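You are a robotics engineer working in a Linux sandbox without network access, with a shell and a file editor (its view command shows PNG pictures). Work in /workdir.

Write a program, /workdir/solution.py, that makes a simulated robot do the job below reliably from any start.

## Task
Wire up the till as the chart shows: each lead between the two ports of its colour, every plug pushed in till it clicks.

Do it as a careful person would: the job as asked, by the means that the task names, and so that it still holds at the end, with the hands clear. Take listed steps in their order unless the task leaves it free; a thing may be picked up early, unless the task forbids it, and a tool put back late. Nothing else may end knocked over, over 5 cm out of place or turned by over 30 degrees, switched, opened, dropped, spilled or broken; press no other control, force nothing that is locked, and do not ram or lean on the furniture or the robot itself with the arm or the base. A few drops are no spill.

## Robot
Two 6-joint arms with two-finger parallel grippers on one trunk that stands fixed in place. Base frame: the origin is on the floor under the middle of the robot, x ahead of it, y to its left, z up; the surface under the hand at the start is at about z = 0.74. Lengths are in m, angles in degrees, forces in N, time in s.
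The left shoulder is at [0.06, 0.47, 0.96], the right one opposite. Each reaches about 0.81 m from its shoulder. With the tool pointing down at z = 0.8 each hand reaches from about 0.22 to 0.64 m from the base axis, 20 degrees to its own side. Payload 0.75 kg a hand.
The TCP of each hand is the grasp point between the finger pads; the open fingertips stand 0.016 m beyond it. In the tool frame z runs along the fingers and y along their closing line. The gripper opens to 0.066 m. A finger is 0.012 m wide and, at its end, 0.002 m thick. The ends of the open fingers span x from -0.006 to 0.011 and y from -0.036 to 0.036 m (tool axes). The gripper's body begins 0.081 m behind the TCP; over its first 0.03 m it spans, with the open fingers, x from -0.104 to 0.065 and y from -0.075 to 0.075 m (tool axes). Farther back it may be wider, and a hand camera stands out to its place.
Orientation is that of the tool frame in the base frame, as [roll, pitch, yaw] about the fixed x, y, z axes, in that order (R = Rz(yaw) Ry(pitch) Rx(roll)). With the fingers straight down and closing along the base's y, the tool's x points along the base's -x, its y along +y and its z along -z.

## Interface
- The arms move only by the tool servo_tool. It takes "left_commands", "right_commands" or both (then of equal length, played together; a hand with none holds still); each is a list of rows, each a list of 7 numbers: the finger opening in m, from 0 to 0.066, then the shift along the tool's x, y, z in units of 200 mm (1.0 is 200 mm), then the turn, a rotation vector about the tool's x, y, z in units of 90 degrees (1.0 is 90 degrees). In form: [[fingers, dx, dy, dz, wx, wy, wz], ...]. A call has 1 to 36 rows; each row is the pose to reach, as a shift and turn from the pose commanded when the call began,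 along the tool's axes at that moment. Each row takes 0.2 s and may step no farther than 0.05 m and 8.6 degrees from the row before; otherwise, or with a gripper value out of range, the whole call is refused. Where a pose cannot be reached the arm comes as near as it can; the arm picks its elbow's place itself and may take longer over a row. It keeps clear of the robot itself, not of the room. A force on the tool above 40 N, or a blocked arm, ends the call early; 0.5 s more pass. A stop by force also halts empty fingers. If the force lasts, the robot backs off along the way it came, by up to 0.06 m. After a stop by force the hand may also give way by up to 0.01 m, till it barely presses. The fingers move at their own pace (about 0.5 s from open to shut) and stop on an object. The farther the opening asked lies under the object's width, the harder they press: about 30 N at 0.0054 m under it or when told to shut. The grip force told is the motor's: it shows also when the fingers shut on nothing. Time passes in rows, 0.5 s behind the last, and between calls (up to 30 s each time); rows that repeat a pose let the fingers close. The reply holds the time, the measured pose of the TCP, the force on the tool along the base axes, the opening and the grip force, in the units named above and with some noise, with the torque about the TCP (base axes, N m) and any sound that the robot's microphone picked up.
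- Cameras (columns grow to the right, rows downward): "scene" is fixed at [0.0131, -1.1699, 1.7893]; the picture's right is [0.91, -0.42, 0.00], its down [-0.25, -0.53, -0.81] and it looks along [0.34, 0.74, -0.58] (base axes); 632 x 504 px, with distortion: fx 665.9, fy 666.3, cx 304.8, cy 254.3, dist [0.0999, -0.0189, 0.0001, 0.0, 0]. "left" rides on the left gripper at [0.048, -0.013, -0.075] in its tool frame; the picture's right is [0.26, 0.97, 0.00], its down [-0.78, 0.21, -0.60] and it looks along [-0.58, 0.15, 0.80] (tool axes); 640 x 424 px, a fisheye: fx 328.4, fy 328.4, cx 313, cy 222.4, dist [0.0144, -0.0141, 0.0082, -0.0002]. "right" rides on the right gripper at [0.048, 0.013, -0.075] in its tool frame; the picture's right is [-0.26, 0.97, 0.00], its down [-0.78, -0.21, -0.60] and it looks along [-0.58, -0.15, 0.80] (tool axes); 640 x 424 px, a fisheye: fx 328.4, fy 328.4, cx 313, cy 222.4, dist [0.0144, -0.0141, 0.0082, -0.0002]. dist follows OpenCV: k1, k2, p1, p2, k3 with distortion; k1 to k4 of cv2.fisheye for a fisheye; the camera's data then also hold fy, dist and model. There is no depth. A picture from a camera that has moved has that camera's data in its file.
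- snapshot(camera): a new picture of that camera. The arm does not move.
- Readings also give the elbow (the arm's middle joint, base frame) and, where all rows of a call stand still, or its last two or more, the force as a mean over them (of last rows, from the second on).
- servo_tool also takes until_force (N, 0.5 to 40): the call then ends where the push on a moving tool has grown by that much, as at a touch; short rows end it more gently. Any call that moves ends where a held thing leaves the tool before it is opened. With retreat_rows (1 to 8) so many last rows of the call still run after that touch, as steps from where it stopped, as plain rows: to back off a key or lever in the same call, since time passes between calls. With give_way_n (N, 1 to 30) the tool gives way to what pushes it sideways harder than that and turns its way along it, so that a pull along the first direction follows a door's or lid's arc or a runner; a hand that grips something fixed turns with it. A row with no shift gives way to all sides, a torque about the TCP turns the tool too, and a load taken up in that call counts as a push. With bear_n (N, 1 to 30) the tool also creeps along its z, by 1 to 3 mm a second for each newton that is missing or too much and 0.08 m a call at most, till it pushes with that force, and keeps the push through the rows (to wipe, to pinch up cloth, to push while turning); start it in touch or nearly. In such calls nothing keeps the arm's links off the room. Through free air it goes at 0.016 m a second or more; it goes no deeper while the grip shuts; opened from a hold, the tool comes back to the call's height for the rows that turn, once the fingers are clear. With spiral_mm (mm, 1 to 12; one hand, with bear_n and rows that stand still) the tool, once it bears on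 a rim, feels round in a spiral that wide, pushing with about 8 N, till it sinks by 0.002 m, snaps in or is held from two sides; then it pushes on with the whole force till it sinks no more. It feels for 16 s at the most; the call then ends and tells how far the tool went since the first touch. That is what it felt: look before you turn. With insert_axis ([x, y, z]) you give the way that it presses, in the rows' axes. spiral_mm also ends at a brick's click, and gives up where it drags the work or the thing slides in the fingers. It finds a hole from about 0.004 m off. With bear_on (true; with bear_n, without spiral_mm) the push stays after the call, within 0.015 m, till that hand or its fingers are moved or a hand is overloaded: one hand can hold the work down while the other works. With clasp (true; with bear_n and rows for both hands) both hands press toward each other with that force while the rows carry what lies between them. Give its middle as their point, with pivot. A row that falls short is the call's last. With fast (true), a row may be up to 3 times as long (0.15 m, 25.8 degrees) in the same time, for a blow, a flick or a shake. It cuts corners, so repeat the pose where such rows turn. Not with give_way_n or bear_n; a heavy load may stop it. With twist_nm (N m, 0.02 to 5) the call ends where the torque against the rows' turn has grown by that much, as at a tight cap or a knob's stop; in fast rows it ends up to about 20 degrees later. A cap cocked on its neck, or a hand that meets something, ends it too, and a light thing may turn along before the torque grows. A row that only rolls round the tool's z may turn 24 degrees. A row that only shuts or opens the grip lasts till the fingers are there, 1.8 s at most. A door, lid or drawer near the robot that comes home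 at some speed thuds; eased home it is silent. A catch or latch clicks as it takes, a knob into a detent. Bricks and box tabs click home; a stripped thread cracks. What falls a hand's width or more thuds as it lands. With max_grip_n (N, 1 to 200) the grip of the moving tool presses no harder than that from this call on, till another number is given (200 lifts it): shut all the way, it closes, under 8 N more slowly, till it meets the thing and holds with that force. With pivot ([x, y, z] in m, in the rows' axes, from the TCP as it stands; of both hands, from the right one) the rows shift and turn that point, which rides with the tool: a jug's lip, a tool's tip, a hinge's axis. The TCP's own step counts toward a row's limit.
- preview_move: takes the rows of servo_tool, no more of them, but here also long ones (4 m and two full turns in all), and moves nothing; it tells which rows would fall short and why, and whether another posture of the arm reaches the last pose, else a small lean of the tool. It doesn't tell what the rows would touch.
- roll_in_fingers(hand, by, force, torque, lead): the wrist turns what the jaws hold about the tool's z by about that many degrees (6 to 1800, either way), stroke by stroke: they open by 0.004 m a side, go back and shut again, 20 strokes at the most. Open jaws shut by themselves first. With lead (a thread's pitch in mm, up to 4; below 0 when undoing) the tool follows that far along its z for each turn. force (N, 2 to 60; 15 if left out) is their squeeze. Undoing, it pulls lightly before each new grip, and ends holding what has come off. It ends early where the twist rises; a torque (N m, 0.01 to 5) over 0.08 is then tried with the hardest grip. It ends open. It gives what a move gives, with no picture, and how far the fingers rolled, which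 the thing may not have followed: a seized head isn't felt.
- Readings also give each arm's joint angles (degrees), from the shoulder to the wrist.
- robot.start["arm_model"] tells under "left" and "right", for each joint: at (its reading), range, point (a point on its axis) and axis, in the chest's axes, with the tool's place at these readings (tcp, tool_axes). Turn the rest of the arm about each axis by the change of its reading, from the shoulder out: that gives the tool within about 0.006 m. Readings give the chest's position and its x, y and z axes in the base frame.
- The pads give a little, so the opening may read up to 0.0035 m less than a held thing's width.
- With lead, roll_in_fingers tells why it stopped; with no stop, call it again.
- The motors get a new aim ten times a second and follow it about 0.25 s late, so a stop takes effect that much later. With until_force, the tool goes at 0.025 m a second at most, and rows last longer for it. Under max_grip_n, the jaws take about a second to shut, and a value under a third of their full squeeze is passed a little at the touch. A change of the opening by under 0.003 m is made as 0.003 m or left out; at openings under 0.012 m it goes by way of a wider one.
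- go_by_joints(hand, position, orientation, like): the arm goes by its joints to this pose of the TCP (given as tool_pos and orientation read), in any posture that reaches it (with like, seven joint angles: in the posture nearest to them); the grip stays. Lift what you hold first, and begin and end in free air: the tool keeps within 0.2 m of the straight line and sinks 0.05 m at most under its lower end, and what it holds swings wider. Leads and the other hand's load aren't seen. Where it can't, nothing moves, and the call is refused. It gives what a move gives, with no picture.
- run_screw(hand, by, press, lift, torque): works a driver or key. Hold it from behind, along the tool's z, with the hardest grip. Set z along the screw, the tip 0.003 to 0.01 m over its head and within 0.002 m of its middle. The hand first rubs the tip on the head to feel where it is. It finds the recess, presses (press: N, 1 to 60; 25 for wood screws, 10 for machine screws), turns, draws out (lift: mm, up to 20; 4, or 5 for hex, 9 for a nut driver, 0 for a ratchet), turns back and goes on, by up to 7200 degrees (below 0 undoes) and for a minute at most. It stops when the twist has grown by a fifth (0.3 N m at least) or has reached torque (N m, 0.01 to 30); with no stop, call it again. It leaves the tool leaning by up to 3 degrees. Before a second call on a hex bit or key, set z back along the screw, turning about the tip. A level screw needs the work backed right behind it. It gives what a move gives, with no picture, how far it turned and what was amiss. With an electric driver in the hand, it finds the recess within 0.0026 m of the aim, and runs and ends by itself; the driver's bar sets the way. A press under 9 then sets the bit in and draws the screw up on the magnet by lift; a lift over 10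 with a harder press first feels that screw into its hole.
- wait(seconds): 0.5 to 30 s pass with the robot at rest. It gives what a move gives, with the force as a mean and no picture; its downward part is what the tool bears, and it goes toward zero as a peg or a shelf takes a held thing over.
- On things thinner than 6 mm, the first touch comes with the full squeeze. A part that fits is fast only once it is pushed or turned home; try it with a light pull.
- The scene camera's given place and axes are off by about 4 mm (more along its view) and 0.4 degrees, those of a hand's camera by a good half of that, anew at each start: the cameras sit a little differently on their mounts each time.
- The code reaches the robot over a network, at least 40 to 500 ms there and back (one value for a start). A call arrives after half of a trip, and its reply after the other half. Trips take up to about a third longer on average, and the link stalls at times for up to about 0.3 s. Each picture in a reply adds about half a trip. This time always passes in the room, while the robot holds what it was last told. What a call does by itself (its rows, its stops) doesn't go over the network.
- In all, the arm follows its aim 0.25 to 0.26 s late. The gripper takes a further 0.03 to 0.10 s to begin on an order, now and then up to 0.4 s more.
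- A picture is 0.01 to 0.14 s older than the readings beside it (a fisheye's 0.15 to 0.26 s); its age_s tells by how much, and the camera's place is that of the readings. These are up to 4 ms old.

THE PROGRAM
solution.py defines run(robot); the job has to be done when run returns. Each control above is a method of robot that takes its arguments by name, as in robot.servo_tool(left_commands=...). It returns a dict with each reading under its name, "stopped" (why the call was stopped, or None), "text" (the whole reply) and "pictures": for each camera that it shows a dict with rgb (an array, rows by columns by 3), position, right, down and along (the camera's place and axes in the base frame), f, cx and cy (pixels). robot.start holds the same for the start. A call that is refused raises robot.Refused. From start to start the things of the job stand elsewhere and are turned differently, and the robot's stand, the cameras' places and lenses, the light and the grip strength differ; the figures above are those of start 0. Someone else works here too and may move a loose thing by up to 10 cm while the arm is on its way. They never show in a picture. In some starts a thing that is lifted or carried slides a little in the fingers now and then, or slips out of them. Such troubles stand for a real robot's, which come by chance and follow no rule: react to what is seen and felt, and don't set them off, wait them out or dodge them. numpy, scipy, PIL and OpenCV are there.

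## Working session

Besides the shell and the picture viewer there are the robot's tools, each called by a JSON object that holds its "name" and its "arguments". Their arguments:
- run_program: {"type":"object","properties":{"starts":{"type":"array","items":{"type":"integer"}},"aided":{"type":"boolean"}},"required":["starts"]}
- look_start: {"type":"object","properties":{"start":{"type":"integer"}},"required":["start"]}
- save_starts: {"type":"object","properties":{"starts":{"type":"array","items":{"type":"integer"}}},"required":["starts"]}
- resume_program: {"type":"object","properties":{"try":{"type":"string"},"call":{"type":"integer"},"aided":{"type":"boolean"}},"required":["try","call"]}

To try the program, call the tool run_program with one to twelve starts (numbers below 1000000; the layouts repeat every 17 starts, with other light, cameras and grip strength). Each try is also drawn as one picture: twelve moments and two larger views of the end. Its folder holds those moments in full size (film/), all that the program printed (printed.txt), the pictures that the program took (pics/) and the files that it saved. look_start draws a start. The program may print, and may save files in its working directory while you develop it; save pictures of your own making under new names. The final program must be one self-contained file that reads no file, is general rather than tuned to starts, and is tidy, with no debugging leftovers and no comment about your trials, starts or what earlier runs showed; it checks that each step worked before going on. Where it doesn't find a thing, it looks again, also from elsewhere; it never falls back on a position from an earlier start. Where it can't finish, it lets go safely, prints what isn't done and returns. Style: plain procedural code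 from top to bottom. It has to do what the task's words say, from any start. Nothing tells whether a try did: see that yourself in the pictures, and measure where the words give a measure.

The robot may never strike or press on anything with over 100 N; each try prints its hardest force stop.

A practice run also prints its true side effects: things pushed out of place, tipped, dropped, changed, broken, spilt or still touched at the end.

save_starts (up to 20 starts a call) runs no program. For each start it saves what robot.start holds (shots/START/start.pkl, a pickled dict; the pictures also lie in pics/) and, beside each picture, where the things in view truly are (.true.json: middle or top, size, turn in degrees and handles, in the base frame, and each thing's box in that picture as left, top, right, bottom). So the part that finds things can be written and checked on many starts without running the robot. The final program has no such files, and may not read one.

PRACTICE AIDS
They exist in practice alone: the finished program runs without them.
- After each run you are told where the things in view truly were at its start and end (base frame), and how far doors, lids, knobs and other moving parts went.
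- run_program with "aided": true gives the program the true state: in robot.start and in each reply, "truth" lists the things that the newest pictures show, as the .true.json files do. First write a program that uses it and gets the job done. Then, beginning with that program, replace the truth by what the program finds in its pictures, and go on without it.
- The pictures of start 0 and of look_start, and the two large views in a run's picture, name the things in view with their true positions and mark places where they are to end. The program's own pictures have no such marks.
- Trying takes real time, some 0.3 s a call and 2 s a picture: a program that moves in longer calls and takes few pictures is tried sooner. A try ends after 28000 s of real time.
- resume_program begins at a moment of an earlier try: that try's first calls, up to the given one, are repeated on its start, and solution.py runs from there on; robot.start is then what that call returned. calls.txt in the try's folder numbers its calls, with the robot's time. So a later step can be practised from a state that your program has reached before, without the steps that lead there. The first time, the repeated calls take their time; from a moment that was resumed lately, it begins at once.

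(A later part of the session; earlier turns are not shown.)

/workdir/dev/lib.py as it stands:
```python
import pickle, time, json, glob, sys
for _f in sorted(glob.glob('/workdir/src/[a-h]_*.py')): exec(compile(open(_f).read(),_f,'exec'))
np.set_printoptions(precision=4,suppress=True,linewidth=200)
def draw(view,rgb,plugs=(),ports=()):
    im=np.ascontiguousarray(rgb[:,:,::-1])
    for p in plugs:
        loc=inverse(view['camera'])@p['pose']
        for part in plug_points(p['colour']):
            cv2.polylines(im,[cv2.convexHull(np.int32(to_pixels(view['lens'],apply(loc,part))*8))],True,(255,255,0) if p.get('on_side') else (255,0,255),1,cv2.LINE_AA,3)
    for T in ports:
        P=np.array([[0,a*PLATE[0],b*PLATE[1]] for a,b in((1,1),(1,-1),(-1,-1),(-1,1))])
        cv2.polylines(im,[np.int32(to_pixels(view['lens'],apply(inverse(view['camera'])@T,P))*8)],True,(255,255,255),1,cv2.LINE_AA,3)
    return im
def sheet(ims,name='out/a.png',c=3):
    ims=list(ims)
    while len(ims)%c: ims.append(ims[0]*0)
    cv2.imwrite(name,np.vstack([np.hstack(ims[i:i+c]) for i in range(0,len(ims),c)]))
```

```bash
cd /workdir; for s in 1 3 6; do echo ==== $s; grep -E "TOUCH|PRESS|TRUE|!!|Trying|Not done" runs/025_start$s/printed.txt | cut -c1-420 | awk '!seen[$0]++' | head -60; done; ls -la --time-style=full-iso runs/025_start*/printed.txt
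```

```text
==== 1
[52]    TOUCH cash drawer yellow left -3.8,-0.1,1.0(0.4) -2.4,-0.6,0.5(0.3) -1.1,-0.2,0.7(0.2) -0.6,0.0,0.8(-0.7) 0.2,0.4,-1.0(0.3) 1.6,0.2,-0.4(0.6) 2.6,0.0,-0.8(1.1) 2.7,0.1,-0.8(1.9) => None
   [74] !! stopped=None heard=snap []
[74]    PRESS cash drawer yellow left 3.0(1/3) 3.6(0/4) 3.9(1/5) 4.0(5/2) 4.8(4/7) 5.0(7/8) 7.0(5/4) 7.2(11/4) 7.7(12/8) 8.1(11/11) 8.6(13/13) 8.7(13/14) 8.9(12/15) 9.5(12/14) 9.5(13/17) 9.5(14/16) 9.6(15/20) 9.7(16/17) 9.8(17/16) 10.1(18/19) 12.2(16/16) 13.9(19/23) [13.9  0.6 -0.6] [18.  2.  1.] [23. -3.  1.] 33 => clicked
          TRUE depth 12.6 y 1.3 z 0.784 plug yaw 4.0 tilt 92 dev [0.594, 0.224] 5.0
[104]    TOUCH printer yellow left -4.6,-0.1,0.6(0.1) -3.1,-0.1,-0.4(-0.0) -1.7,-0.0,-0.2(-0.1) -0.6,0.0,-0.6(0.2) 0.1,0.4,-0.4(-1.6) 1.5,0.4,0.7(-0.1) 2.0,-0.0,0.7(1.9) => None
[123]    PRESS printer yellow left 2.4(3/3) 2.9(0/1) 3.0(3/3) 3.5(5/7) 4.5(-2/8) 4.5(4/7) 5.8(-2/1) 6.1(5/4) 6.7(4/7) 7.3(4/10) 7.4(8/11) 8.5(4/3) 8.6(10/11) 9.6(2/14) 10.9(6/15) 12.0(9/17) 13.4(8/15) 14.7(9/15) 19.2(3/10) [19.2  4.3  0.7] [1. 6. 4.] [10. -1.  0.] 26 => partly in
          TRUE depth 8.8 y -1.6 z 0.785 plug yaw 0.0 tilt 90 dev [0.588, -0.01] -3.0
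[154]    TOUCH till green right -4.0,0.2,0.4(0.4) -3.2,-0.2,-0.4(0.0) -1.7,0.6,0.3(-0.0) -0.5,-0.5,0.0(0.1) -0.0,-0.5,-0.0(1.2) => None
   [171] !! stopped=None heard=snap []
[171]    PRESS till green right 0.2(2/-3) 0.7(0/3) 1.0(1/3) 1.9(1/-1) 2.0(5/1) 2.2(6/6) 2.3(6/8) 2.6(6/8) 3.1(6/7) 3.5(9/7) 3.8(13/13) 4.0(13/8) 4.6(13/15) 4.8(15/15) 5.4(15/14) 6.7(13/12) 8.3(13/11) [ 8.3 -0.1  0. ] [12. -1.  3.] [11. -2.  4.] 22 => clicked
          TRUE depth 9.0 y -0.0 z 0.785 plug yaw 2.0 tilt 89 dev [0.602, -0.231] 2.0
[202]    TOUCH scale green right -2.8,-1.0,-0.3(0.4) -2.0,-0.8,-0.0(0.3) -1.6,-1.0,0.3(0.6) -0.6,-0.6,-0.7(-0.3) 0.2,-0.7,0.2(0.1) 1.7,-0.7,0.2(1.0) 2.0,-0.6,0.0(1.7) => None
[207]    PRESS scale green right 2.6(-4/3) 2.9(-3/4) 3.0(1/4) 3.0(0/2) 3.1(3/6) [ 3.1 -0.4  0. ] [ 2. -1.  2.] [ 6.  1. -3.] 17 => blocked
          TRUE depth 1.5 y -1.1 z 0.785 plug yaw 1.0 tilt 90 dev [0.59, -0.486] -1.0
[225]    TOUCH scale green right -4.1,-0.3,0.5(-0.1) -1.9,-0.2,0.2(0.1) -1.5,0.1,0.1(0.3) -0.6,-0.2,-0.1(0.0) 0.5,0.1,0.1(0.5) 1.2,0.1,-0.1(1.7) => None
[234]    PRESS scale green right 1.5(1/1) 1.7(2/1) 1.8(3/-2) 2.1(4/4) 2.8(7/2) 3.0(10/6) 3.1(8/13) 3.2(10/12) 3.1(8/15) [ 3.1 -0.1  0. ] [ 7. -0.  2.] [15.  0.  0.] 26 => blocked
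          TRUE depth 1.5 y -1.1 z 0.785 plug yaw 0.0 tilt 89 dev [0.59, -0.486] -1.0
[255]    TOUCH scale green right -3.8,-0.2,0.5(0.1) -2.6,-0.2,0.2(0.0) -1.6,-0.2,1.1(-1.1) 0.2,0.2,1.7(-0.5) 0.6,0.2,1.8(-2.0) 1.3,0.1,0.3(0.6) 1.6,0.1,0.3(0.0) 1.7,0.0,0.3(1.2) 2.0,0.3,0.1(5.2) => None
[261]    PRESS scale green right 3.0(-4/5) 3.5(-4/6) 3.6(-0/8) 3.8(-1/8) 3.8(1/11) 3.8(1/3) [ 3.8 -0.3 -0.1] [-1. -1.  4.] [ 3. -1. -4.] 15 => blocked
          TRUE depth 1.5 y -1.1 z 0.787 plug yaw 0.0 tilt 86 dev [0.59, -0.486] -1.0
[280]    TOUCH scale green right -4.4,0.4,-1.4(0.3) -2.0,0.5,-1.5(0.4) -0.7,0.2,-1.8(0.4) 0.4,-0.3,-1.6(0.3) 0.2,-0.4,-1.8(0.0) 0.6,-0.4,-1.9(1.0) 1.1,-0.7,-1.9(1.7) => None
   [292] !! stopped=None heard=snap []
[292]    PRESS scale green right 1.3(0/-2) 1.5(2/-1) 2.5(-1/5) 2.9(2/6) 3.4(3/5) 3.9(4/9) 4.3(2/12) 4.8(4/8) 5.6(7/9) 5.8(10/10) 8.1(3/12) 9.9(7/12) [ 9.9 -0.1 -1.8] [ 6. -1.  5.] [12.  1.  5.] 23 => clicked
          TRUE depth 8.5 y -1.0 z 0.785 plug yaw 0.0 tilt 90 dev [0.59, -0.486] -1.0
[321]    TOUCH till blue right -4.4,0.2,0.2(0.3) -2.6,-0.5,-0.1(0.4) -1.4,-1.1,-0.2(0.2) -0.1,-0.3,0.2(0.5) 1.0,0.3,0.1(2.3) => None
   [335] !! stopped=None heard=snap []
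[335]    PRESS till blue right 1.2(-0/0) 2.1(1/-2) 2.3(5/1) 2.5(6/6) 2.6(5/4) 3.0(7/4) 3.9(11/2) 4.0(16/3) 4.2(18/8) 4.5(13/14) 4.7(14/14) 6.4(12/6) 6.7(19/11) 8.2(18/12) [8.2 0.1 0.1] [16.  2. -0.] [12. -1.  4.] 24 => clicked
          TRUE depth 7.8 y -0.9 z 0.786 plug yaw 2.0 tilt 89 dev [0.602, -0.231] 2.0
[366]    TOUCH printer blue right -4.0,-0.4,-0.2(0.0) -3.5,-0.4,-0.6(0.2) -2.6,0.4,0.1(0.6) -2.1,0.0,-0.3(-0.0) -0.6,-0.4,0.2(0.1) 0.0,0.5,0.4(0.5) 0.4,0.7,0.3(1.3) => None
[377]    PRESS printer blue right 0.6(0/4) 1.1(-1/-6) 1.7(-2/-1) 1.9(2/2) 2.1(4/6) 2.7(-1/8) 2.8(0/7) 3.0(-3/2) 3.3(0/3) 9.7(-2/12) 16.7(7/11) [16.7 -6.3  0.4] [ 5. -1.  2.] [11.  4.  1.] 30 => partly in
          TRUE depth 3.6 y 0.9 z 0.785 plug yaw -2.0 tilt 89 dev [0.597, -0.011] 1.0
Trying again: the red port of the printer is not where it was.
[434]    TOUCH till red right -3.8,-0.4,-0.0(-0.0) -3.4,-0.2,0.1(-0.4) -2.5,0.1,-0.2(-0.0) -1.4,-0.8,-0.3(-0.1) -0.5,-0.5,-0.5(0.5) 0.1,0.1,0.2(0.2) 1.7,-0.3,-0.1(0.5) 2.1,-0.3,-0.2(0.1) 2.7,-0.3,-0.1(1.5) => None
   [447] !! stopped=None heard=snap []
[447]    PRESS till red right 3.1(-1/4) 4.2(-0/3) 4.4(3/5) 4.8(1/7) 5.8(0/7) 6.4(2/11) 6.6(4/10) 7.0(1/13) 7.9(2/4) 8.1(7/7) 8.4(7/12) 8.9(9/13) 10.9(1/14) [10.9 -0.1 -0.2] [-0. -6.  7.] [14.  2.  1.] 25 => clicked
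          TRUE depth 9.9 y -1.0 z 0.785 plug yaw 3.0 tilt 89 dev [0.602, -0.231] 2.0
Trying again: the red plug is not where it was.
Trying again: the fingers did not shut on the red plug alone.
   [523] !! stopped=None heard=None ['right hand out of reach, approached as far as the arm can: row 12 (row 12: joint 2 at its end (1 is at the shoulder); short by 0.003 m and 6.0 degrees)']
Trying again: the right arm was held up.
   [525] !! stopped=None heard=None ['right hand out of reach, approached as far as the arm can: row 3 (row 3: joint 2 at its end (1 is at the shoulder); short by 0.013 m and 0.0 degrees)']
   [527] !! stopped=None heard=None ['right hand out of reach, approached as far as the arm can: row 2 (row 2: joint 2 at its end (1 is at the shoulder); short by 0.012 m and 2.0 degrees)']
   [529] !! stopped=None heard=None ['right hand out of reach, approached as far as the arm can: row 2 (row 2: joint 2 at its end (1 is at the shoulder); short by 0.009 m and 3.0 degrees)']
   [531] !! stopped=None heard=None ['right hand out of reach, approached as far as the arm can: row 2 (row 2: joint 2 at its end (1 is at the shoulder); short by 0.01 m and 3.0 degrees)']
   [533] !! stopped=None heard=None ['right hand out of reach, approached as far as the arm can: row 2 (row 2: joint 2 at its end (1 is at the shoulder); short by 0.009 m and 3.0 degrees)']
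   [535] !! stopped=None heard=None ['right hand out of reach, approached as far as the arm can: row 2 (row 2: joint 2 at its end (1 is at the shoulder); short by 0.013 m and 3.0 degrees)']
   [537] !! stopped=None heard=None ['right hand out of reach, approached as far as the arm can: row 2 (row 2: joint 2 at its end (1 is at the shoulder); short by 0.011 m and 2.0 degrees)']
   [539] !! stopped=None heard=None ['right hand out of reach, approached as far as the arm can: row 2 (row 2: joint 2 at its end (1 is at the shoulder); short by 0.013 m and 3.0 degrees)']
   [541] !! stopped=None heard=None ['right hand out of reach, approached as far as the arm can: row 2 (row 2: joint 2 at its end (1 is at the shoulder); short by 0.009 m and 3.0 degrees)']
   [543] !! stopped=None heard=None ['right hand out of reach, approached as far as the arm can: row 2 (row 2: joint 2 at its end (1 is at the shoulder); short by 0.008 m and 0.0 degrees)']
   [545] !! stopped=None heard=None ['right hand out of reach, approached as far as the arm can: row 2 (row 2: joint 2 at its end (1 is at the shoulder); short by 0.012 m and 3.0 degrees)']
   [547] !! stopped=None heard=None ['right hand out of reach, approached as far as the arm can: row 2 (row 2: joint 2 at its end (1 is at the shoulder); short by 0.012 m and 3.0 degrees)']
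   [549] !! stopped=None heard=None ['right hand out of reach, approached as far as the arm can: row 2 (row 2: joint 2 at its end (1 is at the shoulder); short by 0.012 m and 3.0 degrees)']
   [551] !! stopped=None heard=None ['right hand out of reach, approached as far as the arm can: row 2 (row 2: joint 2 at its end (1 is at the shoulder); short by 0.013 m and 3.0 degrees)']
   [553] !! stopped=None heard=None ['right hand out of reach, approached as far as the arm can: row 2 (row 2: joint 2 at its end (1 is at the shoulder); short by 0.009 m and 3.0 degrees)']
   [555] !! stopped=None heard=None ['right hand out of reach, approached as far as the arm can: row 2 (row 2: joint 2 at its end (1 is at the shoulder); short by 0.007 m and 0.0 degrees)']
   [557] !! stopped=None heard=None ['right hand out of reach, approached as far as the arm can: row 2 (row 2: joint 2 at its end (1 is at the shoulder); short by 0.01 m and 3.0 degrees)']
   [559] !! stopped=None heard=None ['right hand out of reach, approached as far as the arm can: row 2 (row 2: joint 2 at its end (1 is at the shoulder); short by 0.015 m and 0.0 degrees)']
   [561] !! stopped=None heard=None ['right hand out of reach, approached as far as the arm can: row 2 (row 2: joint 2 at its end (1 is at the shoulder); short by 0.012 m and 0.0 degrees)']
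   [563] !! stopped=None heard=None ['right hand out of reach, approached as far as the arm can: row 2 (row 2: joint 2 at its end (1 is at the shoulder); short by 0.011 m and 0.0 degrees)']
==== 3
[54]    TOUCH printer yellow left -4.1,0.5,0.3(0.1) -1.1,0.5,0.3(0.6) -0.7,0.3,0.4(-0.1) 0.0,-0.3,0.3(0.7) 1.1,-0.1,0.1(0.6) 2.0,0.2,0.5(0.6) 2.2,-0.0,0.5(0.1) 2.7,-0.6,0.2(2.5) => None
[73]    PRESS printer yellow left 2.8(2/3) 3.0(2/-1) 3.6(3/1) 4.3(3/5) 6.4(-5/4) 7.5(1/9) 7.6(3/9) 7.9(5/6) 8.0(5/10) 8.1(2/12) 8.6(5/11) 9.0(4/12) 9.9(5/14) 10.9(6/13) 11.8(7/12) 12.6(9/15) 14.4(3/15) 15.7(5/16) 21.8(-5/11) [21.8  4.3  0.4] [-7.  9.  9.] [11. -3.  0.] 24 => partly in
          TRUE depth 8.8 y -0.6 z 0.785 plug yaw 0.0 tilt 90 dev [0.572, 0.084] -3.0
[110]    TOUCH cash drawer yellow left -4.6,-0.6,0.4(-0.1) -2.7,0.4,0.9(0.3) -1.5,-0.7,0.3(0.6) -0.7,-0.1,-0.4(0.1) 0.3,1.1,-1.2(-0.2) 0.5,0.9,-1.1(-0.1) 2.6,-0.7,0.6(0.2) 3.3,-0.5,0.2(-0.2) 3.7,-0.6,0.2(-0.1) 4.4,-0.3,-0.1(2.8) => None
   [126] !! stopped=None heard=snap []
[126]    PRESS cash drawer yellow left 5.4(-1/2) 5.6(2/4) 5.7(2/5) 6.0(1/5) 7.8(-3/4) 8.5(1/7) 8.9(2/8) 9.4(3/7) 9.6(5/7) 10.0(6/12) 10.6(7/11) 11.4(8/8) 11.7(10/8) 12.2(11/8) 12.5(13/8) 13.4(13/11) [13.4  0.1  0.2] [12.  1.  1.] [11.  2.  1.] 21 => clicked
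          TRUE depth 12.4 y -0.6 z 0.785 plug yaw 2.0 tilt 89 dev [0.6, 0.324] 2.0
[161]    TOUCH till green right -4.5,-0.5,-0.1(0.3) -2.5,0.3,-0.6(0.2) -0.8,-0.0,-0.8(0.4) 0.1,-0.2,-0.5(-0.3) 0.2,-0.2,-0.6(0.8) 0.3,-0.1,-0.5(0.6) 1.2,-0.2,-0.4(2.7) => None
[173]    PRESS till green right 1.4(0/3) 2.3(-6/5) 2.4(-2/4) 2.8(-3/6) 3.0(1/1) 3.1(3/6) 3.2(6/11) 4.2(6/6) 4.3(10/10) 4.4(11/15) 4.5(11/14) 4.6(13/15) [ 4.6 -0.3 -0.2] [12. -0.  1.] [15.  1.  1.] 24 => blocked
          TRUE depth 3.0 y 0.2 z 0.785 plug yaw 2.0 tilt 90 dev [0.599, -0.146] 2.0
[191]    TOUCH till green right -4.2,0.1,0.2(0.2) -2.1,-0.9,-1.2(0.1) -1.2,-0.4,-0.5(0.2) 0.3,-0.3,0.0(-0.7) 1.0,-0.1,0.1(0.6) 1.4,-0.2,0.2(2.3) => None
[198]    PRESS till green right 1.5(2/0) 1.8(2/4) 3.0(4/-2) 3.1(10/2) 3.2(11/8) 3.2(11/7) 3.3(11/8) [ 3.3 -0.1  0.2] [ 9. -0.  0.] [ 8. -1. -1.] 17 => blocked
          TRUE depth 2.0 y 0.2 z 0.786 plug yaw 2.0 tilt 88 dev [0.599, -0.146] 2.0
[216]    TOUCH till green right -4.1,0.1,0.3(0.1) -2.9,-0.0,1.0(0.3) -1.1,-0.2,0.7(0.1) 0.3,-0.3,1.5(0.6) 1.0,-0.5,0.4(0.4) 1.5,-0.5,0.5(2.2) => None
[222]    PRESS till green right 1.8(1/0) 3.1(-2/-4) 3.2(5/1) 3.3(6/4) 3.5(3/4) 3.5(7/6) [ 3.5 -0.6  0.5] [ 5. -2.  1.] [ 6. -2. -1.] 15 => blocked
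          TRUE depth 2.0 y 0.2 z 0.787 plug yaw 2.0 tilt 86 dev [0.599, -0.146] 2.0
[241]    TOUCH till green right -4.9,0.8,-1.0(0.1) -2.1,-0.7,-1.4(0.1) -1.5,-0.5,-1.9(-0.1) -0.9,0.0,-1.2(0.0) -0.6,0.1,-0.9(-0.2) 1.0,1.0,-0.0(1.2) 1.3,1.1,-0.1(1.8) => None
   [255] !! stopped=None heard=snap []
[255]    PRESS till green right 1.3(-1/6) 1.3(-6/9) 3.0(-7/2) 3.3(3/7) 3.7(4/12) 4.6(4/11) 4.7(8/14) 4.8(5/12) 5.0(7/13) 5.9(10/10) 6.0(14/18) 6.1(14/19) 6.2(15/17) 8.8(9/10) [ 8.8 -0.6 -0.2] [ 7. -2.  4.] [10. -3.  1.] 19 => clicked
          TRUE depth 7.0 y 0.1 z 0.785 plug yaw 2.0 tilt 89 dev [0.599, -0.146] 2.0
[286]    TOUCH scale green right -4.1,0.4,-1.0(-0.0) -2.6,0.5,0.3(0.3) -0.8,0.5,0.7(0.8) -0.4,0.3,0.8(1.5) => None
   [299] !! stopped=None heard=snap []
[299]    PRESS scale green right 0.5(-4/4) 1.8(-3/-4) 2.0(6/-1) 1.9(6/5) 2.1(1/3) 2.4(2/6) 2.7(4/3) 3.2(7/4) 3.7(9/13) 4.1(7/14) 5.9(8/4) 6.3(13/12) 7.7(9/7) [7.7 0.1 0.6] [ 8. -2.  3.] [ 7. -2.  2.] 16 => clicked
          TRUE depth 8.5 y -0.0 z 0.785 plug yaw -2.0 tilt 89 dev [0.622, -0.393] -2.0
[334]    TOUCH printer red left -4.6,-0.7,-0.2(0.3) -2.4,-0.6,-0.1(0.6) -1.3,-0.1,-0.1(0.4) -0.4,0.4,-0.3(0.4) 1.0,-0.6,0.1(0.2) 1.5,-0.5,0.3(0.5) 1.6,-0.6,-0.1(1.0) 1.9,-0.7,-0.1(1.6) => None
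   [345] !! stopped=None heard=snap []
[345]    PRESS printer red left 2.3(1/3) 3.3(3/4) 4.0(3/4) 4.2(5/4) 4.5(6/3) 4.8(5/7) 5.5(5/4) 5.8(7/6) 6.2(8/9) 7.6(8/8) 9.0(9/9) [ 9.  -0.7  0.1] [8. 1. 1.] [9. 2. 1.] 21 => clicked
          TRUE depth 7.8 y 0.4 z 0.785 plug yaw -2.0 tilt 90 dev [0.572, 0.084] -3.0
[380]    TOUCH till red right -3.9,-1.0,-0.2(-0.1) -2.8,-0.7,-0.8(0.3) -1.9,-0.6,-0.2(0.6) -0.8,-0.8,-0.9(0.8) -0.4,0.0,-0.8(0.5) 1.3,-0.1,-0.5(0.5) 1.9,0.2,-0.2(0.9) 2.2,0.2,-0.1(1.3) => None
   [391] !! stopped=None heard=snap []
[391]    PRESS till red right 2.9(-2/2) 3.3(-2/3) 3.6(2/-1) 5.2(-3/1) 5.6(1/6) 6.1(-0/8) 6.7(4/5) 7.2(4/12) 7.6(5/10) 7.8(6/9) 9.8(6/2) [ 9.8 -0.2 -0.3] [ 5. -4.  3.] [ 2. -5. -0.] 12 => clicked
          TRUE depth 7.9 y 0.1 z 0.786 plug yaw 2.0 tilt 88 dev [0.599, -0.146] 2.0
[423]    TOUCH till blue right -4.3,-1.1,0.2(-0.4) -2.2,0.2,-0.1(0.2) -1.2,-1.0,-0.2(0.3) -0.2,0.5,0.5(0.2) 1.0,1.5,0.6(2.4) => None
[427]    PRESS till blue right 1.1(-0/6) 1.3(0/4) 1.4(0/5) 1.5(-1/3) [1.5 1.  0.6] [-2. -6.  4.] [ 3. -5. -1.] 13 => blocked
          TRUE depth 0.9 y 1.4 z 0.786 plug yaw 3.0 tilt 88 dev [0.599, -0.146] 2.0
[449]    TOUCH till blue right -3.2,0.3,0.1(-0.2) -1.4,0.8,0.5(0.1) -1.2,0.8,0.5(-2.4) -0.9,0.7,0.5(-2.7) 0.6,0.6,-0.3(0.7) 1.2,0.8,-0.3(0.5) 1.4,0.8,-0.3(-1.0) 1.6,0.8,-0.3(-0.3) 1.7,0.9,-0.2(0.3) 1.8,0.9,-0.3(5.3) => None
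[461]    PRESS till blue right 1.9(2/6) 1.9(2/3) 2.4(2/5) 3.2(5/8) 3.3(7/9) 4.6(2/12) 4.8(8/10) 5.0(10/12) 5.3(11/13) 6.5(13/12) 6.7(18/19) 6.7(15/25) [ 6.7 -0.3 -0.5] [13. -0.  0.] [25.  7. -6.] 38 => partly in
          TRUE depth 4.9 y 0.2 z 0.785 plug yaw 3.0 tilt 89 dev [0.599, -0.146] 2.0
Trying again: the blue plug is not where it was.
   [508] !! stopped=None heard=None ["right hand out of reach, approached as far as the arm can: row 1 (row 1: the arm would meet the robot's body; short by 0.004 m and 0.0 degrees)"]
Trying again: the right arm was held up.
   [540] !! stopped=None heard=None ["left hand out of reach, approached as far as the arm can: row 1 (row 1: the arm would meet the robot's body; short by 0.003 m and 0.0 degrees)"]
Trying again: the left arm was held up.
   [571] !! stopped=None heard=None ["right hand out of reach, approached as far as the arm can: row 1 (row 1: the arm would meet the robot's body; short by 0.005 m and 0.0 degrees)"]
Trying again: the fingers did not shut on the blue plug alone.
   [591] !! stopped=None heard=None ["right hand out of reach, approached as far as the arm can: row 3 (row 3: the arm would meet the robot's body; short by 0.005 m and 1.0 degrees)"]
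[642]    TOUCH printer blue left -3.8,-0.0,0.5(0.3) -2.7,-0.0,-0.2(0.2) -2.4,-0.2,-0.0(-0.7) -1.4,-0.2,-0.6(0.8) -0.7,-0.7,-0.8(0.8) 0.2,-0.1,-0.3(0.4) 0.6,-0.4,0.1(0.5) 1.0,-0.7,-0.0(-0.1) 1.2,-0.8,-0.0(-1.5) 1.4,-0.8,-0.1(2.8) => None
[658]    PRESS printer blue left 1.4(2/1) 1.5(2/4) 1.9(2/-2) 3.1(2/7) 3.9(-0/10) 4.0(5/7) 4.2(5/10) 5.0(5/6) 5.2(10/7) 5.8(8/10) 6.9(7/10) 8.6(4/11) 10.3(6/7) 11.1(12/11) 11.5(12/11) 16.1(7/9) [16.1  0.7  0.4] [6. 3. 3.] [9. 2. 2.] 23 => partly in
          TRUE depth 2.3 y 2.0 z 0.786 plug yaw -5.0 tilt 88 dev [0.583, 0.087] -1.0
==== 6
[54]    TOUCH printer yellow left -5.8,0.6,0.0(-0.1) -3.8,-0.1,0.0(0.3) -2.7,0.5,0.0(0.5) -2.1,-0.0,-0.3(0.3) -1.0,-0.5,0.2(0.5) 0.2,0.1,-0.2(-0.2) 1.3,0.7,-0.3(0.3) 2.0,0.3,0.4(0.4) 2.4,0.0,0.4(1.6) => None
   [69] !! stopped=None heard=snap []
[69]    PRESS printer yellow left 2.8(0/-5) 3.1(3/-1) 4.5(-2/6) 5.3(2/5) 6.5(1/6) 7.0(3/8) 7.4(5/7) 7.7(5/10) 8.2(2/12) 8.7(5/6) 9.0(9/13) 9.2(9/14) 11.7(6/10) 13.5(16/14) 17.2(8/13) [17.2  3.5  0.7] [7. 2. 3.] [13. -3.  1.] 27 => clicked
          TRUE depth 12.7 y 0.9 z 0.785 plug yaw -2.0 tilt 89 dev [0.623, 0.083] -4.0
   [84] !! stopped=stopped in row 3 (left hand): the force on the tool passed its limit at 50 N (the readings are from after the stop); the commanded pose is now the measured one heard=None ['stopped in row 3 (left hand): the force on the tool passed its limit at 50 N (the readings are from after the stop); the commanded pose is now the measured one']
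Trying again: the left arm was held up.
   [91] !! stopped=stopped in row 4 (left hand): the force on the tool passed its limit at 47 N (the readings are from after the stop); the commanded pose is now the measured one heard=None ['stopped in row 4 (left hand): the force on the tool passed its limit at 47 N (the readings are from after the stop); the commanded pose is now the measured one']
[119]    TOUCH till green right -3.3,0.3,-0.2(0.2) -3.0,0.5,-0.0(-0.5) -2.0,-0.5,-0.5(0.1) -0.5,0.0,-0.4(0.2) 0.3,0.1,0.4(0.3) 0.6,-0.0,-0.1(-0.4) 1.2,-0.2,-0.2(1.3) => None
   [134] !! stopped=None heard=snap []
[134]    PRESS till green right 1.7(-2/-2) 2.1(-0/1) 2.7(-1/6) 2.9(-1/6) 3.4(-2/4) 3.6(1/5) 4.6(2/2) 4.8(7/6) 5.1(8/12) 5.4(10/8) 5.6(12/9) 5.9(13/15) 6.2(15/17) 8.4(9/11) 9.4(18/13) [ 9.4 -0.5 -0.6] [17.  0.  1.] [13. -3.  2.] 24 => clicked
          TRUE depth 8.7 y -0.0 z 0.786 plug yaw -1.0 tilt 88 dev [0.645, -0.144] -1.0
[164]    TOUCH scale green right -2.6,-0.1,0.6(-0.1) -2.3,0.2,-0.4(-0.2) -1.8,0.2,-0.1(-0.1) -0.1,0.9,0.9(0.3) 0.3,0.1,-0.7(0.4) 0.8,0.3,-0.7(1.5) => None
[188]    PRESS scale green right 1.4(-5/4) 1.6(-3/3) 1.9(-5/4) 2.0(-1/-0) 2.6(-2/1) 2.9(2/5) 3.0(1/8) 3.3(1/7) 3.6(3/11) 4.7(4/5) 4.8(9/13) 5.0(9/15) 5.2(9/20) 5.5(9/15) 6.0(8/17) 7.1(10/14) 7.8(14/14) 8.7(12/16) 9.5(13/15) 10.2(14/17) 11.2(13/17) 12.1(13/15) 12.7(12/16) 15.3(4/12) [15.3  5.9  0.7] [ 3. -9.  9.] [12. -4.  6.] 22 => partly in
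          TRUE depth 6.2 y -2.0 z 0.787 plug yaw -3.0 tilt 86 dev [0.642, -0.41] -7.0
[237]    TOUCH printer red left -4.9,0.3,0.1(0.4) -3.5,0.5,0.2(0.0) -2.4,-0.1,0.7(-0.0) -1.0,-0.3,0.2(0.3) -0.5,-0.3,0.2(1.3) => None
[253]    PRESS printer red left -0.3(-2/2) -0.1(-5/3) 0.2(-3/2) 1.0(-3/1) 1.2(1/3) 1.5(3/5) 1.9(3/10) 2.4(1/8) 3.0(-1/14) 3.1(2/13) 4.0(-3/3) 4.5(2/3) 4.4(9/11) 4.6(11/13) 5.0(9/14) 13.1(2/9) [13.1  8.5  0.4] [1. 4. 6.] [ 9. -0.  3.] 24 => partly in
          TRUE depth 5.2 y -0.4 z 0.784 plug yaw -4.0 tilt 93 dev [0.633, 0.087] -7.0
   [265] !! stopped=stopped in row 2 (left hand): the force on the tool passed its limit at 42 N (the readings are from after the stop); the commanded pose is now the measured one heard=None ['stopped in row 2 (left hand): the force on the tool passed its limit at 42 N (the readings are from after the stop); the commanded pose is now the measured one']
   [273] !! stopped=stopped in row 6 (left hand): the force on the tool passed its limit at 40 N (the readings are from after the stop); the commanded pose is now the measured one heard=None ['stopped in row 6 (left hand): the force on the tool passed its limit at 40 N (the readings are from after the stop); the commanded pose is now the measured one']
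[315]    TOUCH till red right -4.1,-1.0,0.4(0.1) -2.5,-0.2,-0.3(0.5) -0.8,0.5,-0.2(0.4) 0.4,0.0,-0.4(1.1) 0.6,-0.0,-0.3(1.6) => None
   [328] !! stopped=None heard=snap []
[328]    PRESS till red right 1.0(-1/1) 2.5(1/-10) 2.8(10/-2) 3.3(9/4) 4.3(2/-2) 4.5(9/-2) 4.8(12/6) 5.3(10/10) 6.1(4/13) 6.7(9/8) 7.1(10/8) 8.0(12/7) 8.8(15/9) [ 8.8 -0.4 -0.3] [13.  2. -1.] [ 9. -2.  1.] 21 => clicked
          TRUE depth 9.0 y -1.0 z 0.786 plug yaw 0.0 tilt 89 dev [0.645, -0.144] -1.0
[361]    TOUCH till blue right -4.7,-0.1,-0.0(0.4) -2.3,-0.1,0.0(0.3) -1.5,0.1,0.2(0.6) -0.5,-0.7,0.5(0.3) 0.7,-0.3,-0.4(1.0) 1.1,-0.0,-0.5(1.3) 1.5,0.2,-0.4(2.5) => None
[369]    PRESS till blue right 1.9(-6/6) 2.2(-6/-4) 2.7(-7/7) 3.0(-2/3) 3.8(-1/3) 3.8(4/10) 4.8(-8/13) 5.0(-8/15) [ 5.   0.3 -0.6] [ -9. -14.   8.] [15.  3. -1.] 35 => partly in
          TRUE depth 3.3 y -0.1 z 0.786 plug yaw 0.0 tilt 87 dev [0.645, -0.144] -1.0
Trying again: the blue port of the printer is not where it was.
Trying again: the left hand cannot take the yellow plug.
-rw-r--r-- 1 agent agent 23925 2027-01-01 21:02:38.301105055 +0000 runs/025_start1/printed.txt
-rw-r--r-- 1 agent agent 20325 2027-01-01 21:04:19.980898610 +0000 runs/025_start3/printed.txt
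-rw-r--r-- 1 agent agent 24475 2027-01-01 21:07:48.144908561 +0000 runs/025_start6/printed.txt
```

```bash
cd /workdir; cat dev/e16.py dev/e15.py dev/an.py; cat dev/t36.py dev/t40.py; ls shots | head -30; cat shots/0/*/000_scene.true.json 2>/dev/null | head -5; ls shots/0 shots/0/pics
```

```text
def main(robot):
    restore('/workdir/runs/013_start0',26)
    for h in HANDS:
        e=ARM[h]['errors']; set_up_arm(robot.start,h); ARM[h]['errors']=e
    C=np.array([0.36,0.1,0.88]); R=tool_turn(80*RAD,55*RAD)
    travel(robot,'right',post('right',0.3,0.3,1.0,0,30)); ARM['left']['opening']=0.016
    travel(robot,'left',frame(C,tool_turn(0,0)))
    travel(robot,'right',frame(C+[-0.03,-0.17,0.09],R))
    for yaw in (-10,35,80,-100):
        travel(robot,'left',frame(C,tool_turn(yaw*RAD,0))); look(robot,'right')
import re
def rows(hand,poses,o=0.0):
    return [[o]+[float(v) for v in np.r_[w[:3]/0.2,w[3:]/(np.pi/2)]] for w in [frame_twist(inverse(ARM[hand]['aim'])@p) for p in poses]]
def main(robot):
    for h in HANDS: set_up_arm(robot.start,h); ARM[h]['opening']=0.0
    H=75*RAD; C=np.array([0.36,0.1,0.88]); R=tool_turn(H,90*RAD)
    travel(robot,'right',post('right',0.3,0.3,1.0,0,30)); ARM['left']['opening']=0.016
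    travel(robot,'left',frame(C,tool_turn(0,0)))
    travel(robot,'right',frame(C+[0,0,0.1]-0.17*R[:,2],R))
    for yaw in (-15,75,-105):
        travel(robot,'left',frame(C,tool_turn(yaw*RAD,0))); A=ARM['left']['aim']; A2=pose_for('left',ARM['left']['joints'])
        print('yaw',yaw,pp(A),pp(A2))
        lat=np.arange(-0.12,0.121,0.02) if yaw==-15 else np.arange(-0.08,0.001,0.02)
        print('      ',(lat*1000).round())
        for z in (0,0.03,0.05,0.065,0.08,0.095,0.11,0.125,0.14,0.16,0.19):
            out=[]
            for s in lat:
                ds=0.14-np.arange(36)*0.004
                poses=[frame(A[:3,3]+[0,0,z]+s*rot_z(H)[:,1]-(d+0.016)*R[:,2],R) for d in ds]
                r=robot.r.preview_move(right_commands=rows('right',poses))
                m=re.search(r'\(row (\d+): ([^;]*); short by ([0-9.]+)',r['text'])
                out.append('   .' if not m else '%4.0f'%(1000*(ds[int(m[1])-1]+float(m[3]))) if 'other arm' in m[2] else '   x')
            print('%4.0f '%(z*1000),' '.join(out))
exec(open('dev/lib.py').read())
def jac(hand,q):
    T=pose_for(hand,q); J=np.zeros((6,6))
    for j in range(6):
        U=pose_for(hand,q+np.eye(6)[j]*1e-5)
        J[:3,j]=(U[:3,3]-T[:3,3])/1e-5; J[3:,j]=Rotation.from_matrix(U[:3,:3]@T[:3,:3].T).as_rotvec()/1e-5
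    return J
def table(L):
    ARM.update(L[1]['state']['ARM']); R=[]
    cmd={h:read_pose(L[0],h) for h in HANDS}; last={h:joints_for(h,cmd[h]) for h in HANDS}
    for i,d in enumerate(L):
        if d['call']!='servo_tool': continue
        for h in HANDS:
            if h+'_commands' not in d['kw']: continue
            row=np.array(d['kw'][h+'_commands'][-1]); T=read_pose(d,h); q=joints_for(h,T)
            mine=d['state']['ARM'][h]['aim']@twist_frame(np.r_[row[1:4]*0.2,row[4:]*np.pi/2])
            cmd[h]=T if 'measured one' in d['text'] else cmd[h]@twist_frame(np.r_[row[1:4]*0.2,row[4:]*np.pi/2])
            W=np.r_[d.get(h+'_mean force',d[h+'_ft_force']),d[h+'_ft_torque']]
            R.append(dict(i=i,h=h,q=q,mv=q-last[h],dq=joints_for(h,mine)-q,dq2=joints_for(h,cmd[h])-q,tau=-jac(h,q).T@W,W=W,n=len(d['kw'][h+'_commands']),T=T)); last[h]=q
    return R
def jw(hand,q):
    f=lambda q: backed(pose_for(hand,q),ARM[hand]['tool'])[:3,3]
    return np.array([(f(q+np.eye(6)[j]*1e-5)-f(q))/1e-5 for j in range(3)]).T
def load(run): return pickle.load(open(glob.glob(f'runs/{run}*/log.pkl')[0],'rb'))
def setstate(S):
    ARM.update(S['ARM']); FACES.clear(); FACES.update(S['FACES']); LOOSE.update(S['LOOSE']); MISSES[:]=S['MISSES']; PORTS[:]=S['PORTS']
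def getview(L,i):
    setstate(L[i]['state']); (h,p),=L[i]['pictures'].items(); p=dict(p); p['rgb']=cv2.imdecode(p['png'],1); return make_view(h,p),p['rgb']
def overlay(v,rgb,c,plugs=(),ports=(),box=(60,300,150,470),k=2,edges=True):
    im=cv2.resize(np.ascontiguousarray(np.uint8(np.clip(255*(rgb[box[0]:box[1],box[2]:box[3],::-1]/255.)**0.7,0,255))),None,fx=k,fy=k,interpolation=cv2.INTER_CUBIC)
    def px(P): return np.int32(((to_pixels(v['lens'],P)-[box[2],box[0]]+0.5)*k-0.5)*8)
    C=inverse(v['camera'])
    if edges:
        for p in px(v['edges'][c][0]): cv2.circle(im,tuple(int(x) for x in p),4,(255,255,255),-1,cv2.LINE_AA,3)
    for T in plugs:
        for part in plug_points(c): cv2.polylines(im,[cv2.convexHull(px(apply(C@T,part)))],True,(255,0,255),1,cv2.LINE_AA,3)
    for T in ports:
        for a,b in (PLATE[:2],HOLE[c][:2]):
            cv2.polylines(im,[px(apply(C@T,np.array([[0,a*s,b*t] for s,t in((1,1),(1,-1),(-1,-1),(-1,1))])))],True,(0,255,255),1,cv2.LINE_AA,3)
    return im
def pp(T): return f"{(T[:3,3]*1000).round(1)} {Rotation.from_matrix(T[:3,:3]).as_euler('xyz',degrees=True).round(1)}"
exec(open('dev/an.py').read())
L=load('013'); setstate(L[41]['state'])
for h in HANDS: ARM[h]['errors']=np.zeros(17)
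def layout(n):
    T={}
    for f in glob.glob(f'shots/{n}/pics/*.true.json'):
        for t in json.load(open(f))['things']: T[t['name']]=t
    for name,key,half in (('printer','receipt printer',0.09),('till','till computer',0.1),('scale','counter scale',0.1),('cash drawer','cash drawer',0.142)):
        if key in T:
            t=T[key]; R=rot_z((t['yaw']+90)*RAD); FACES[name]=frame([*(np.array(t['centre'])-half*R[:,0])[:2],PORT_Z],R)
        else: FACES.pop(name,None)
BOXES=[((-0.024,0.022),(-0.075,0.075),(-0.1,-0.08)),((-0.104,-0.026),(-0.023,0.023),(-0.138,-0.098)),((0.02,0.065),(-0.024,0.024),(-0.09,-0.066)),
 ((-0.03,0.03),(-0.028,0.028),(-0.22,-0.1)),((-0.029,0.029),(-0.034,0.034),(-0.08,-0.038)),((-0.018,0.02),(-0.026,0.026),(-0.038,-0.015)),((-0.008,0.012),(-0.016,0.016),(-0.015,0.0)),((-0.005,0.011),(-0.012,0.012),(-0.0,0.016))]
def boxes(T): return [(T@frame(np.mean(b,axis=1)),np.ptp(b,axis=1)/2) for b in BOXES]
PTS=np.vstack([np.array(np.meshgrid(*[np.linspace(lo,hi,int(np.ceil((hi-lo)/0.03))+1) for lo,hi in b])).reshape(3,-1).T for b in BOXES[:-1]])
def elbow(hand,q):
    a=ARM[hand]; return a['shoulder']+(rot_z(a['sign']*q[0])@rot_y(q[1]+a['crank']))[:,2]*a['upper']
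def best(n,colour,tilt,pusher='left',verbose=False):
    holder=HANDS[1-HANDS.index(pusher)]
    port=[p for p in PORTS if p['device']=='printer' and p['colour']==colour][0]
    home=tool_at_port(port,held_as_planned(tilt),TIP[colour]+0.003); q=joints_for(pusher,home)
    room=port_room(pusher,port,held_as_planned(tilt))
    B=boxes(home)+boxes(shifted(home,(-0.05,0,0.005))); D=device_boxes()
    out=[]
    for x,y,z in [(x,y,0.865) for x in (0.058,0.085,0.11) for y in (-0.04*SIDE[pusher],)]+[(0.016,-0.068*SIDE[pusher],0.825)]:
        P=apply(FACES['printer'],np.array([x,y,z-PORT_Z]))
        for yaw in range(10,101,10):
            for t in (0,20,30,40,50,55,60,65,70):
                for roll in (0,45,-45,90,-90):
                    T=frame(P,tool_turn(yaw*RAD*SIDE[pusher],t*RAD)@rot_z(roll*RAD))@frame((-0.003,0,-0.016))
                    qq=joints_for(holder,T); r=joint_room(qq)
                    if r<2: continue
                    pts=apply(T,PTS); w=backed(T,0.2)[:3,3]; e=elbow(holder,qq); fore=w+np.linspace(0,1,8)[:,None]*(e-w)
                    d=clearance(pts[PTS[:,2]<-0.03],D)
                    c=min(clearance(pts,B),clearance(fore,B)-0.04)
                    out.append((min(c,d*3),c,d,r,x,y,yaw,t,roll))
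    out.sort(reverse=True)
    return room,out[0] if out else None
if __name__=='__main__':
  for n in map(int,sys.argv[1:]):
    layout(n); print(n,pp(FACES['printer']),pp(FACES['till']))
    for colour,h in (('blue','left'),('blue','right'),('red','left'),('red','right'),('yellow','left')):
        for tilt in (25,35,45):
            port=[p for p in PORTS if p['device']=='printer' and p['colour']==colour][0]
            if port_room(h,port,held_as_planned(tilt))<0: continue
            room,b=best(n,colour,tilt,h)
            print('  ',colour,h,tilt,f'room {room:.0f}',b and 'arms %.0f dev %.0f room %.0f x %.3f y %.3f yaw %d tilt %d roll %d'%(b[1]*1000,b[2]*1000,*b[3:]))
__name__='x'; exec(open('dev/t36.py').read())
from scipy.optimize import differential_evolution
PTS=np.vstack([np.array(np.meshgrid(*[np.linspace(lo,hi,int(np.ceil((hi-lo)/0.015))+1) for lo,hi in b])).reshape(3,-1).T for b in BOXES[:-1]])
print(json.dumps(L[0]['arm_model']['right']['range']))
def opt(n,tilt,top,lean=0):
    layout(n); port=[p for p in PORTS if p['device']=='printer' and p['colour']=='blue'][0]
    home=tool_at_port(port,inverse(frame(turn=rot_x(lean*RAD)))@np.eye(4)@np.eye(4) if 0 else held_as_planned(tilt)@frame(turn=rot_x(lean*RAD)),TIP['blue']+0.002)
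    B=boxes(home)+boxes(shifted(home,(-0.012,0,0.0))); D=device_boxes()
    def f(p,v=False):
        x,y,yaw,t,roll=p; P=apply(FACES['printer'],np.array([x,y,top-PORT_Z]))
        T=frame(P,tool_turn(yaw*RAD,t*RAD)@rot_z(roll*RAD))@frame((-0.003,0,-0.016)); q=joints_for('right',T); r=joint_room(q)
        pts=apply(T,PTS); d=clearance(pts[PTS[:,2]<-0.03],D); c=clearance(pts,B)
        if v: print(n,'tilt',tilt,'lean',lean,'top',top,'arms %.0f dev %.0f room %.0f'%(c*1000,d*1000,r),np.round(p,3),(q/RAD).round())
        far=np.linalg.norm(backed(T,0.2)[:3,3]-ARM['right']['shoulder'])
        return -min(c,2*d)+0.01*max(0,-r)+3*max(0,far-0.6)
    b=[(0.008,0.025),(-0.074,-0.04)] if top<0.83 else [(0.05,0.12),(-0.048,0)]
    r=differential_evolution(f,b+[(10,110),(10,80),(-180,180)],seed=1,maxiter=40,popsize=10,polish=False); f(r.x,True)
for n in (11,16,0):
    for tilt,lean in ((25,0),(45,0),(55,0),(35,-37),(35,37)):
        for top in (0.825,0.865): opt(n,tilt,top,lean)
0
1
10
11
12
13
14
15
16
2
3
4
5
6
7
8
9
{"time_s": 0.0, "things": [{"name": "yellow lead", "centre": [0.45, 0.235, 0.743], "corners": [[0.412, 0.124, 0.746], [0.458, 0.111, 0.746], [0.481, 0.324, 0.742], [0.43, 0.33, 0.742]], "top_z": 0.747, "box": [208, 231, 248, 276]}, {"name": "yellow plug", "centre": [0.405, 0.101, 0.746], "size": [0.017, 0.013, 0.053], "yaw": 164.0, "tilt": 90, "foot_top_z": [0.74, 0.753], "box": [226, 276, 233, 291]}, {"name": "yellow plug", "centre": [0.451, 0.087, 0.746], "size": [0.017, 0.013, 0.053], "yaw": 164.0, "tilt": 90, "foot_top_z": [0.74, 0.753], "box": [244, 275, 252, 289]}, {"name": "red lead", "centre": [0.376, 0.342, 0.743], "corners": [[0.341, 0.224, 0.746], [0.388, 0.22, 0.746], [0.401, 0.441, 0.742], [0.369, 0.446, 0.742]], "top_z": 0.747, "box": [177, 219, 208, 262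]}, {"name": "red plug", "centre": [0.338, 0.202, 0.746], "size": [0.013, 0.013, 0.05], "yaw": 174.0, "tilt": 90, "foot_top_z": [0.74, 0.753], "box": [188, 262, 195, 274]}, {"name": "red plug", "centre": [0.386, 0.197, 0.746], "size": [0.013, 0.013, 0.05], "yaw": 175.0, "tilt": 90, "foot_top_z": [0.74, 0.753], "box": [206, 258, 213, 271]}, {"name": "blue lead", "centre": [0.28, -0.233, 0.743], "corners": [[0.258, -0.331, 0.742], [0.294, -0.335, 0.742], [0.306, -0.113, 0.746], [0.258, -0.112, 0.746]], "top_z": 0.747, "box": [197, 348, 252, 431]}, {"name": "blue plug", "centre": [0.259, -0.089, 0.746], "size": [0.017, 0.013, 0.049], "yaw": -1.0, "tilt": 90, "foot_top_z": [0.74, 0.753], "box": [190, 340, 201, 355]}, {"name": "blue plug", "centre": [0.307, -0.09, 0.746], "size": [0.017, 0.013, 0.049], "yaw": -1.0, "tilt": 90, "foot_top_z": [0.74, 0.753], "box": [211, 334, 221, 350]}, {"name": "green lead", "centre": [0.364, -0.125, 0.743], "corners": [[0.286, -0.03, 0.746], [0.396, -0.227, 0.742], [0.424, -0.207, 0.742], [0.329, -0.009, 0.746]], "top_z": 0.747, "box": [199, 317, 285, 373]}, {"name": "green plug", "centre": [0.276, -0.01, 0.746], "size": [0.021, 0.013, 0.049], "yaw": 26.0, "tilt": 90, "foot_top_z": [0.74, 0.753], "box": [184, 317, 201, 331]}, {"name": "green plug", "centre": [0.319, 0.011, 0.746], "size": [0.021, 0.013, 0.049], "yaw": 26.0, "tilt": 90, "foot_top_z": [0.74, 0.753], "box": [198, 307, 216, 320]}, {"name": "receipt printer", "centre": [0.582, 0.152, 0.807], "size": [0.16, 0.18, 0.135], "yaw": -90.0, "tilt": 0, "foot_top_z": [0.74, 0.875], "box": [242, 204, 329, 281]}, {"name": "till computer", "centre": [0.619, -0.083, 0.868], "size": [0.24, 0.2, 0.256], "yaw": -90.0, "tilt": 0, "foot_top_z": [0.74, 0.996], "box": [280, 190, 401, 348]}]}shots/0:
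pics
start.pkl

shots/0/pics:
000_left.json
000_left.png
000_left.true.json
000_right.json
000_right.png
000_right.true.json
000_scene.json
000_scene.png
000_scene.true.json
```

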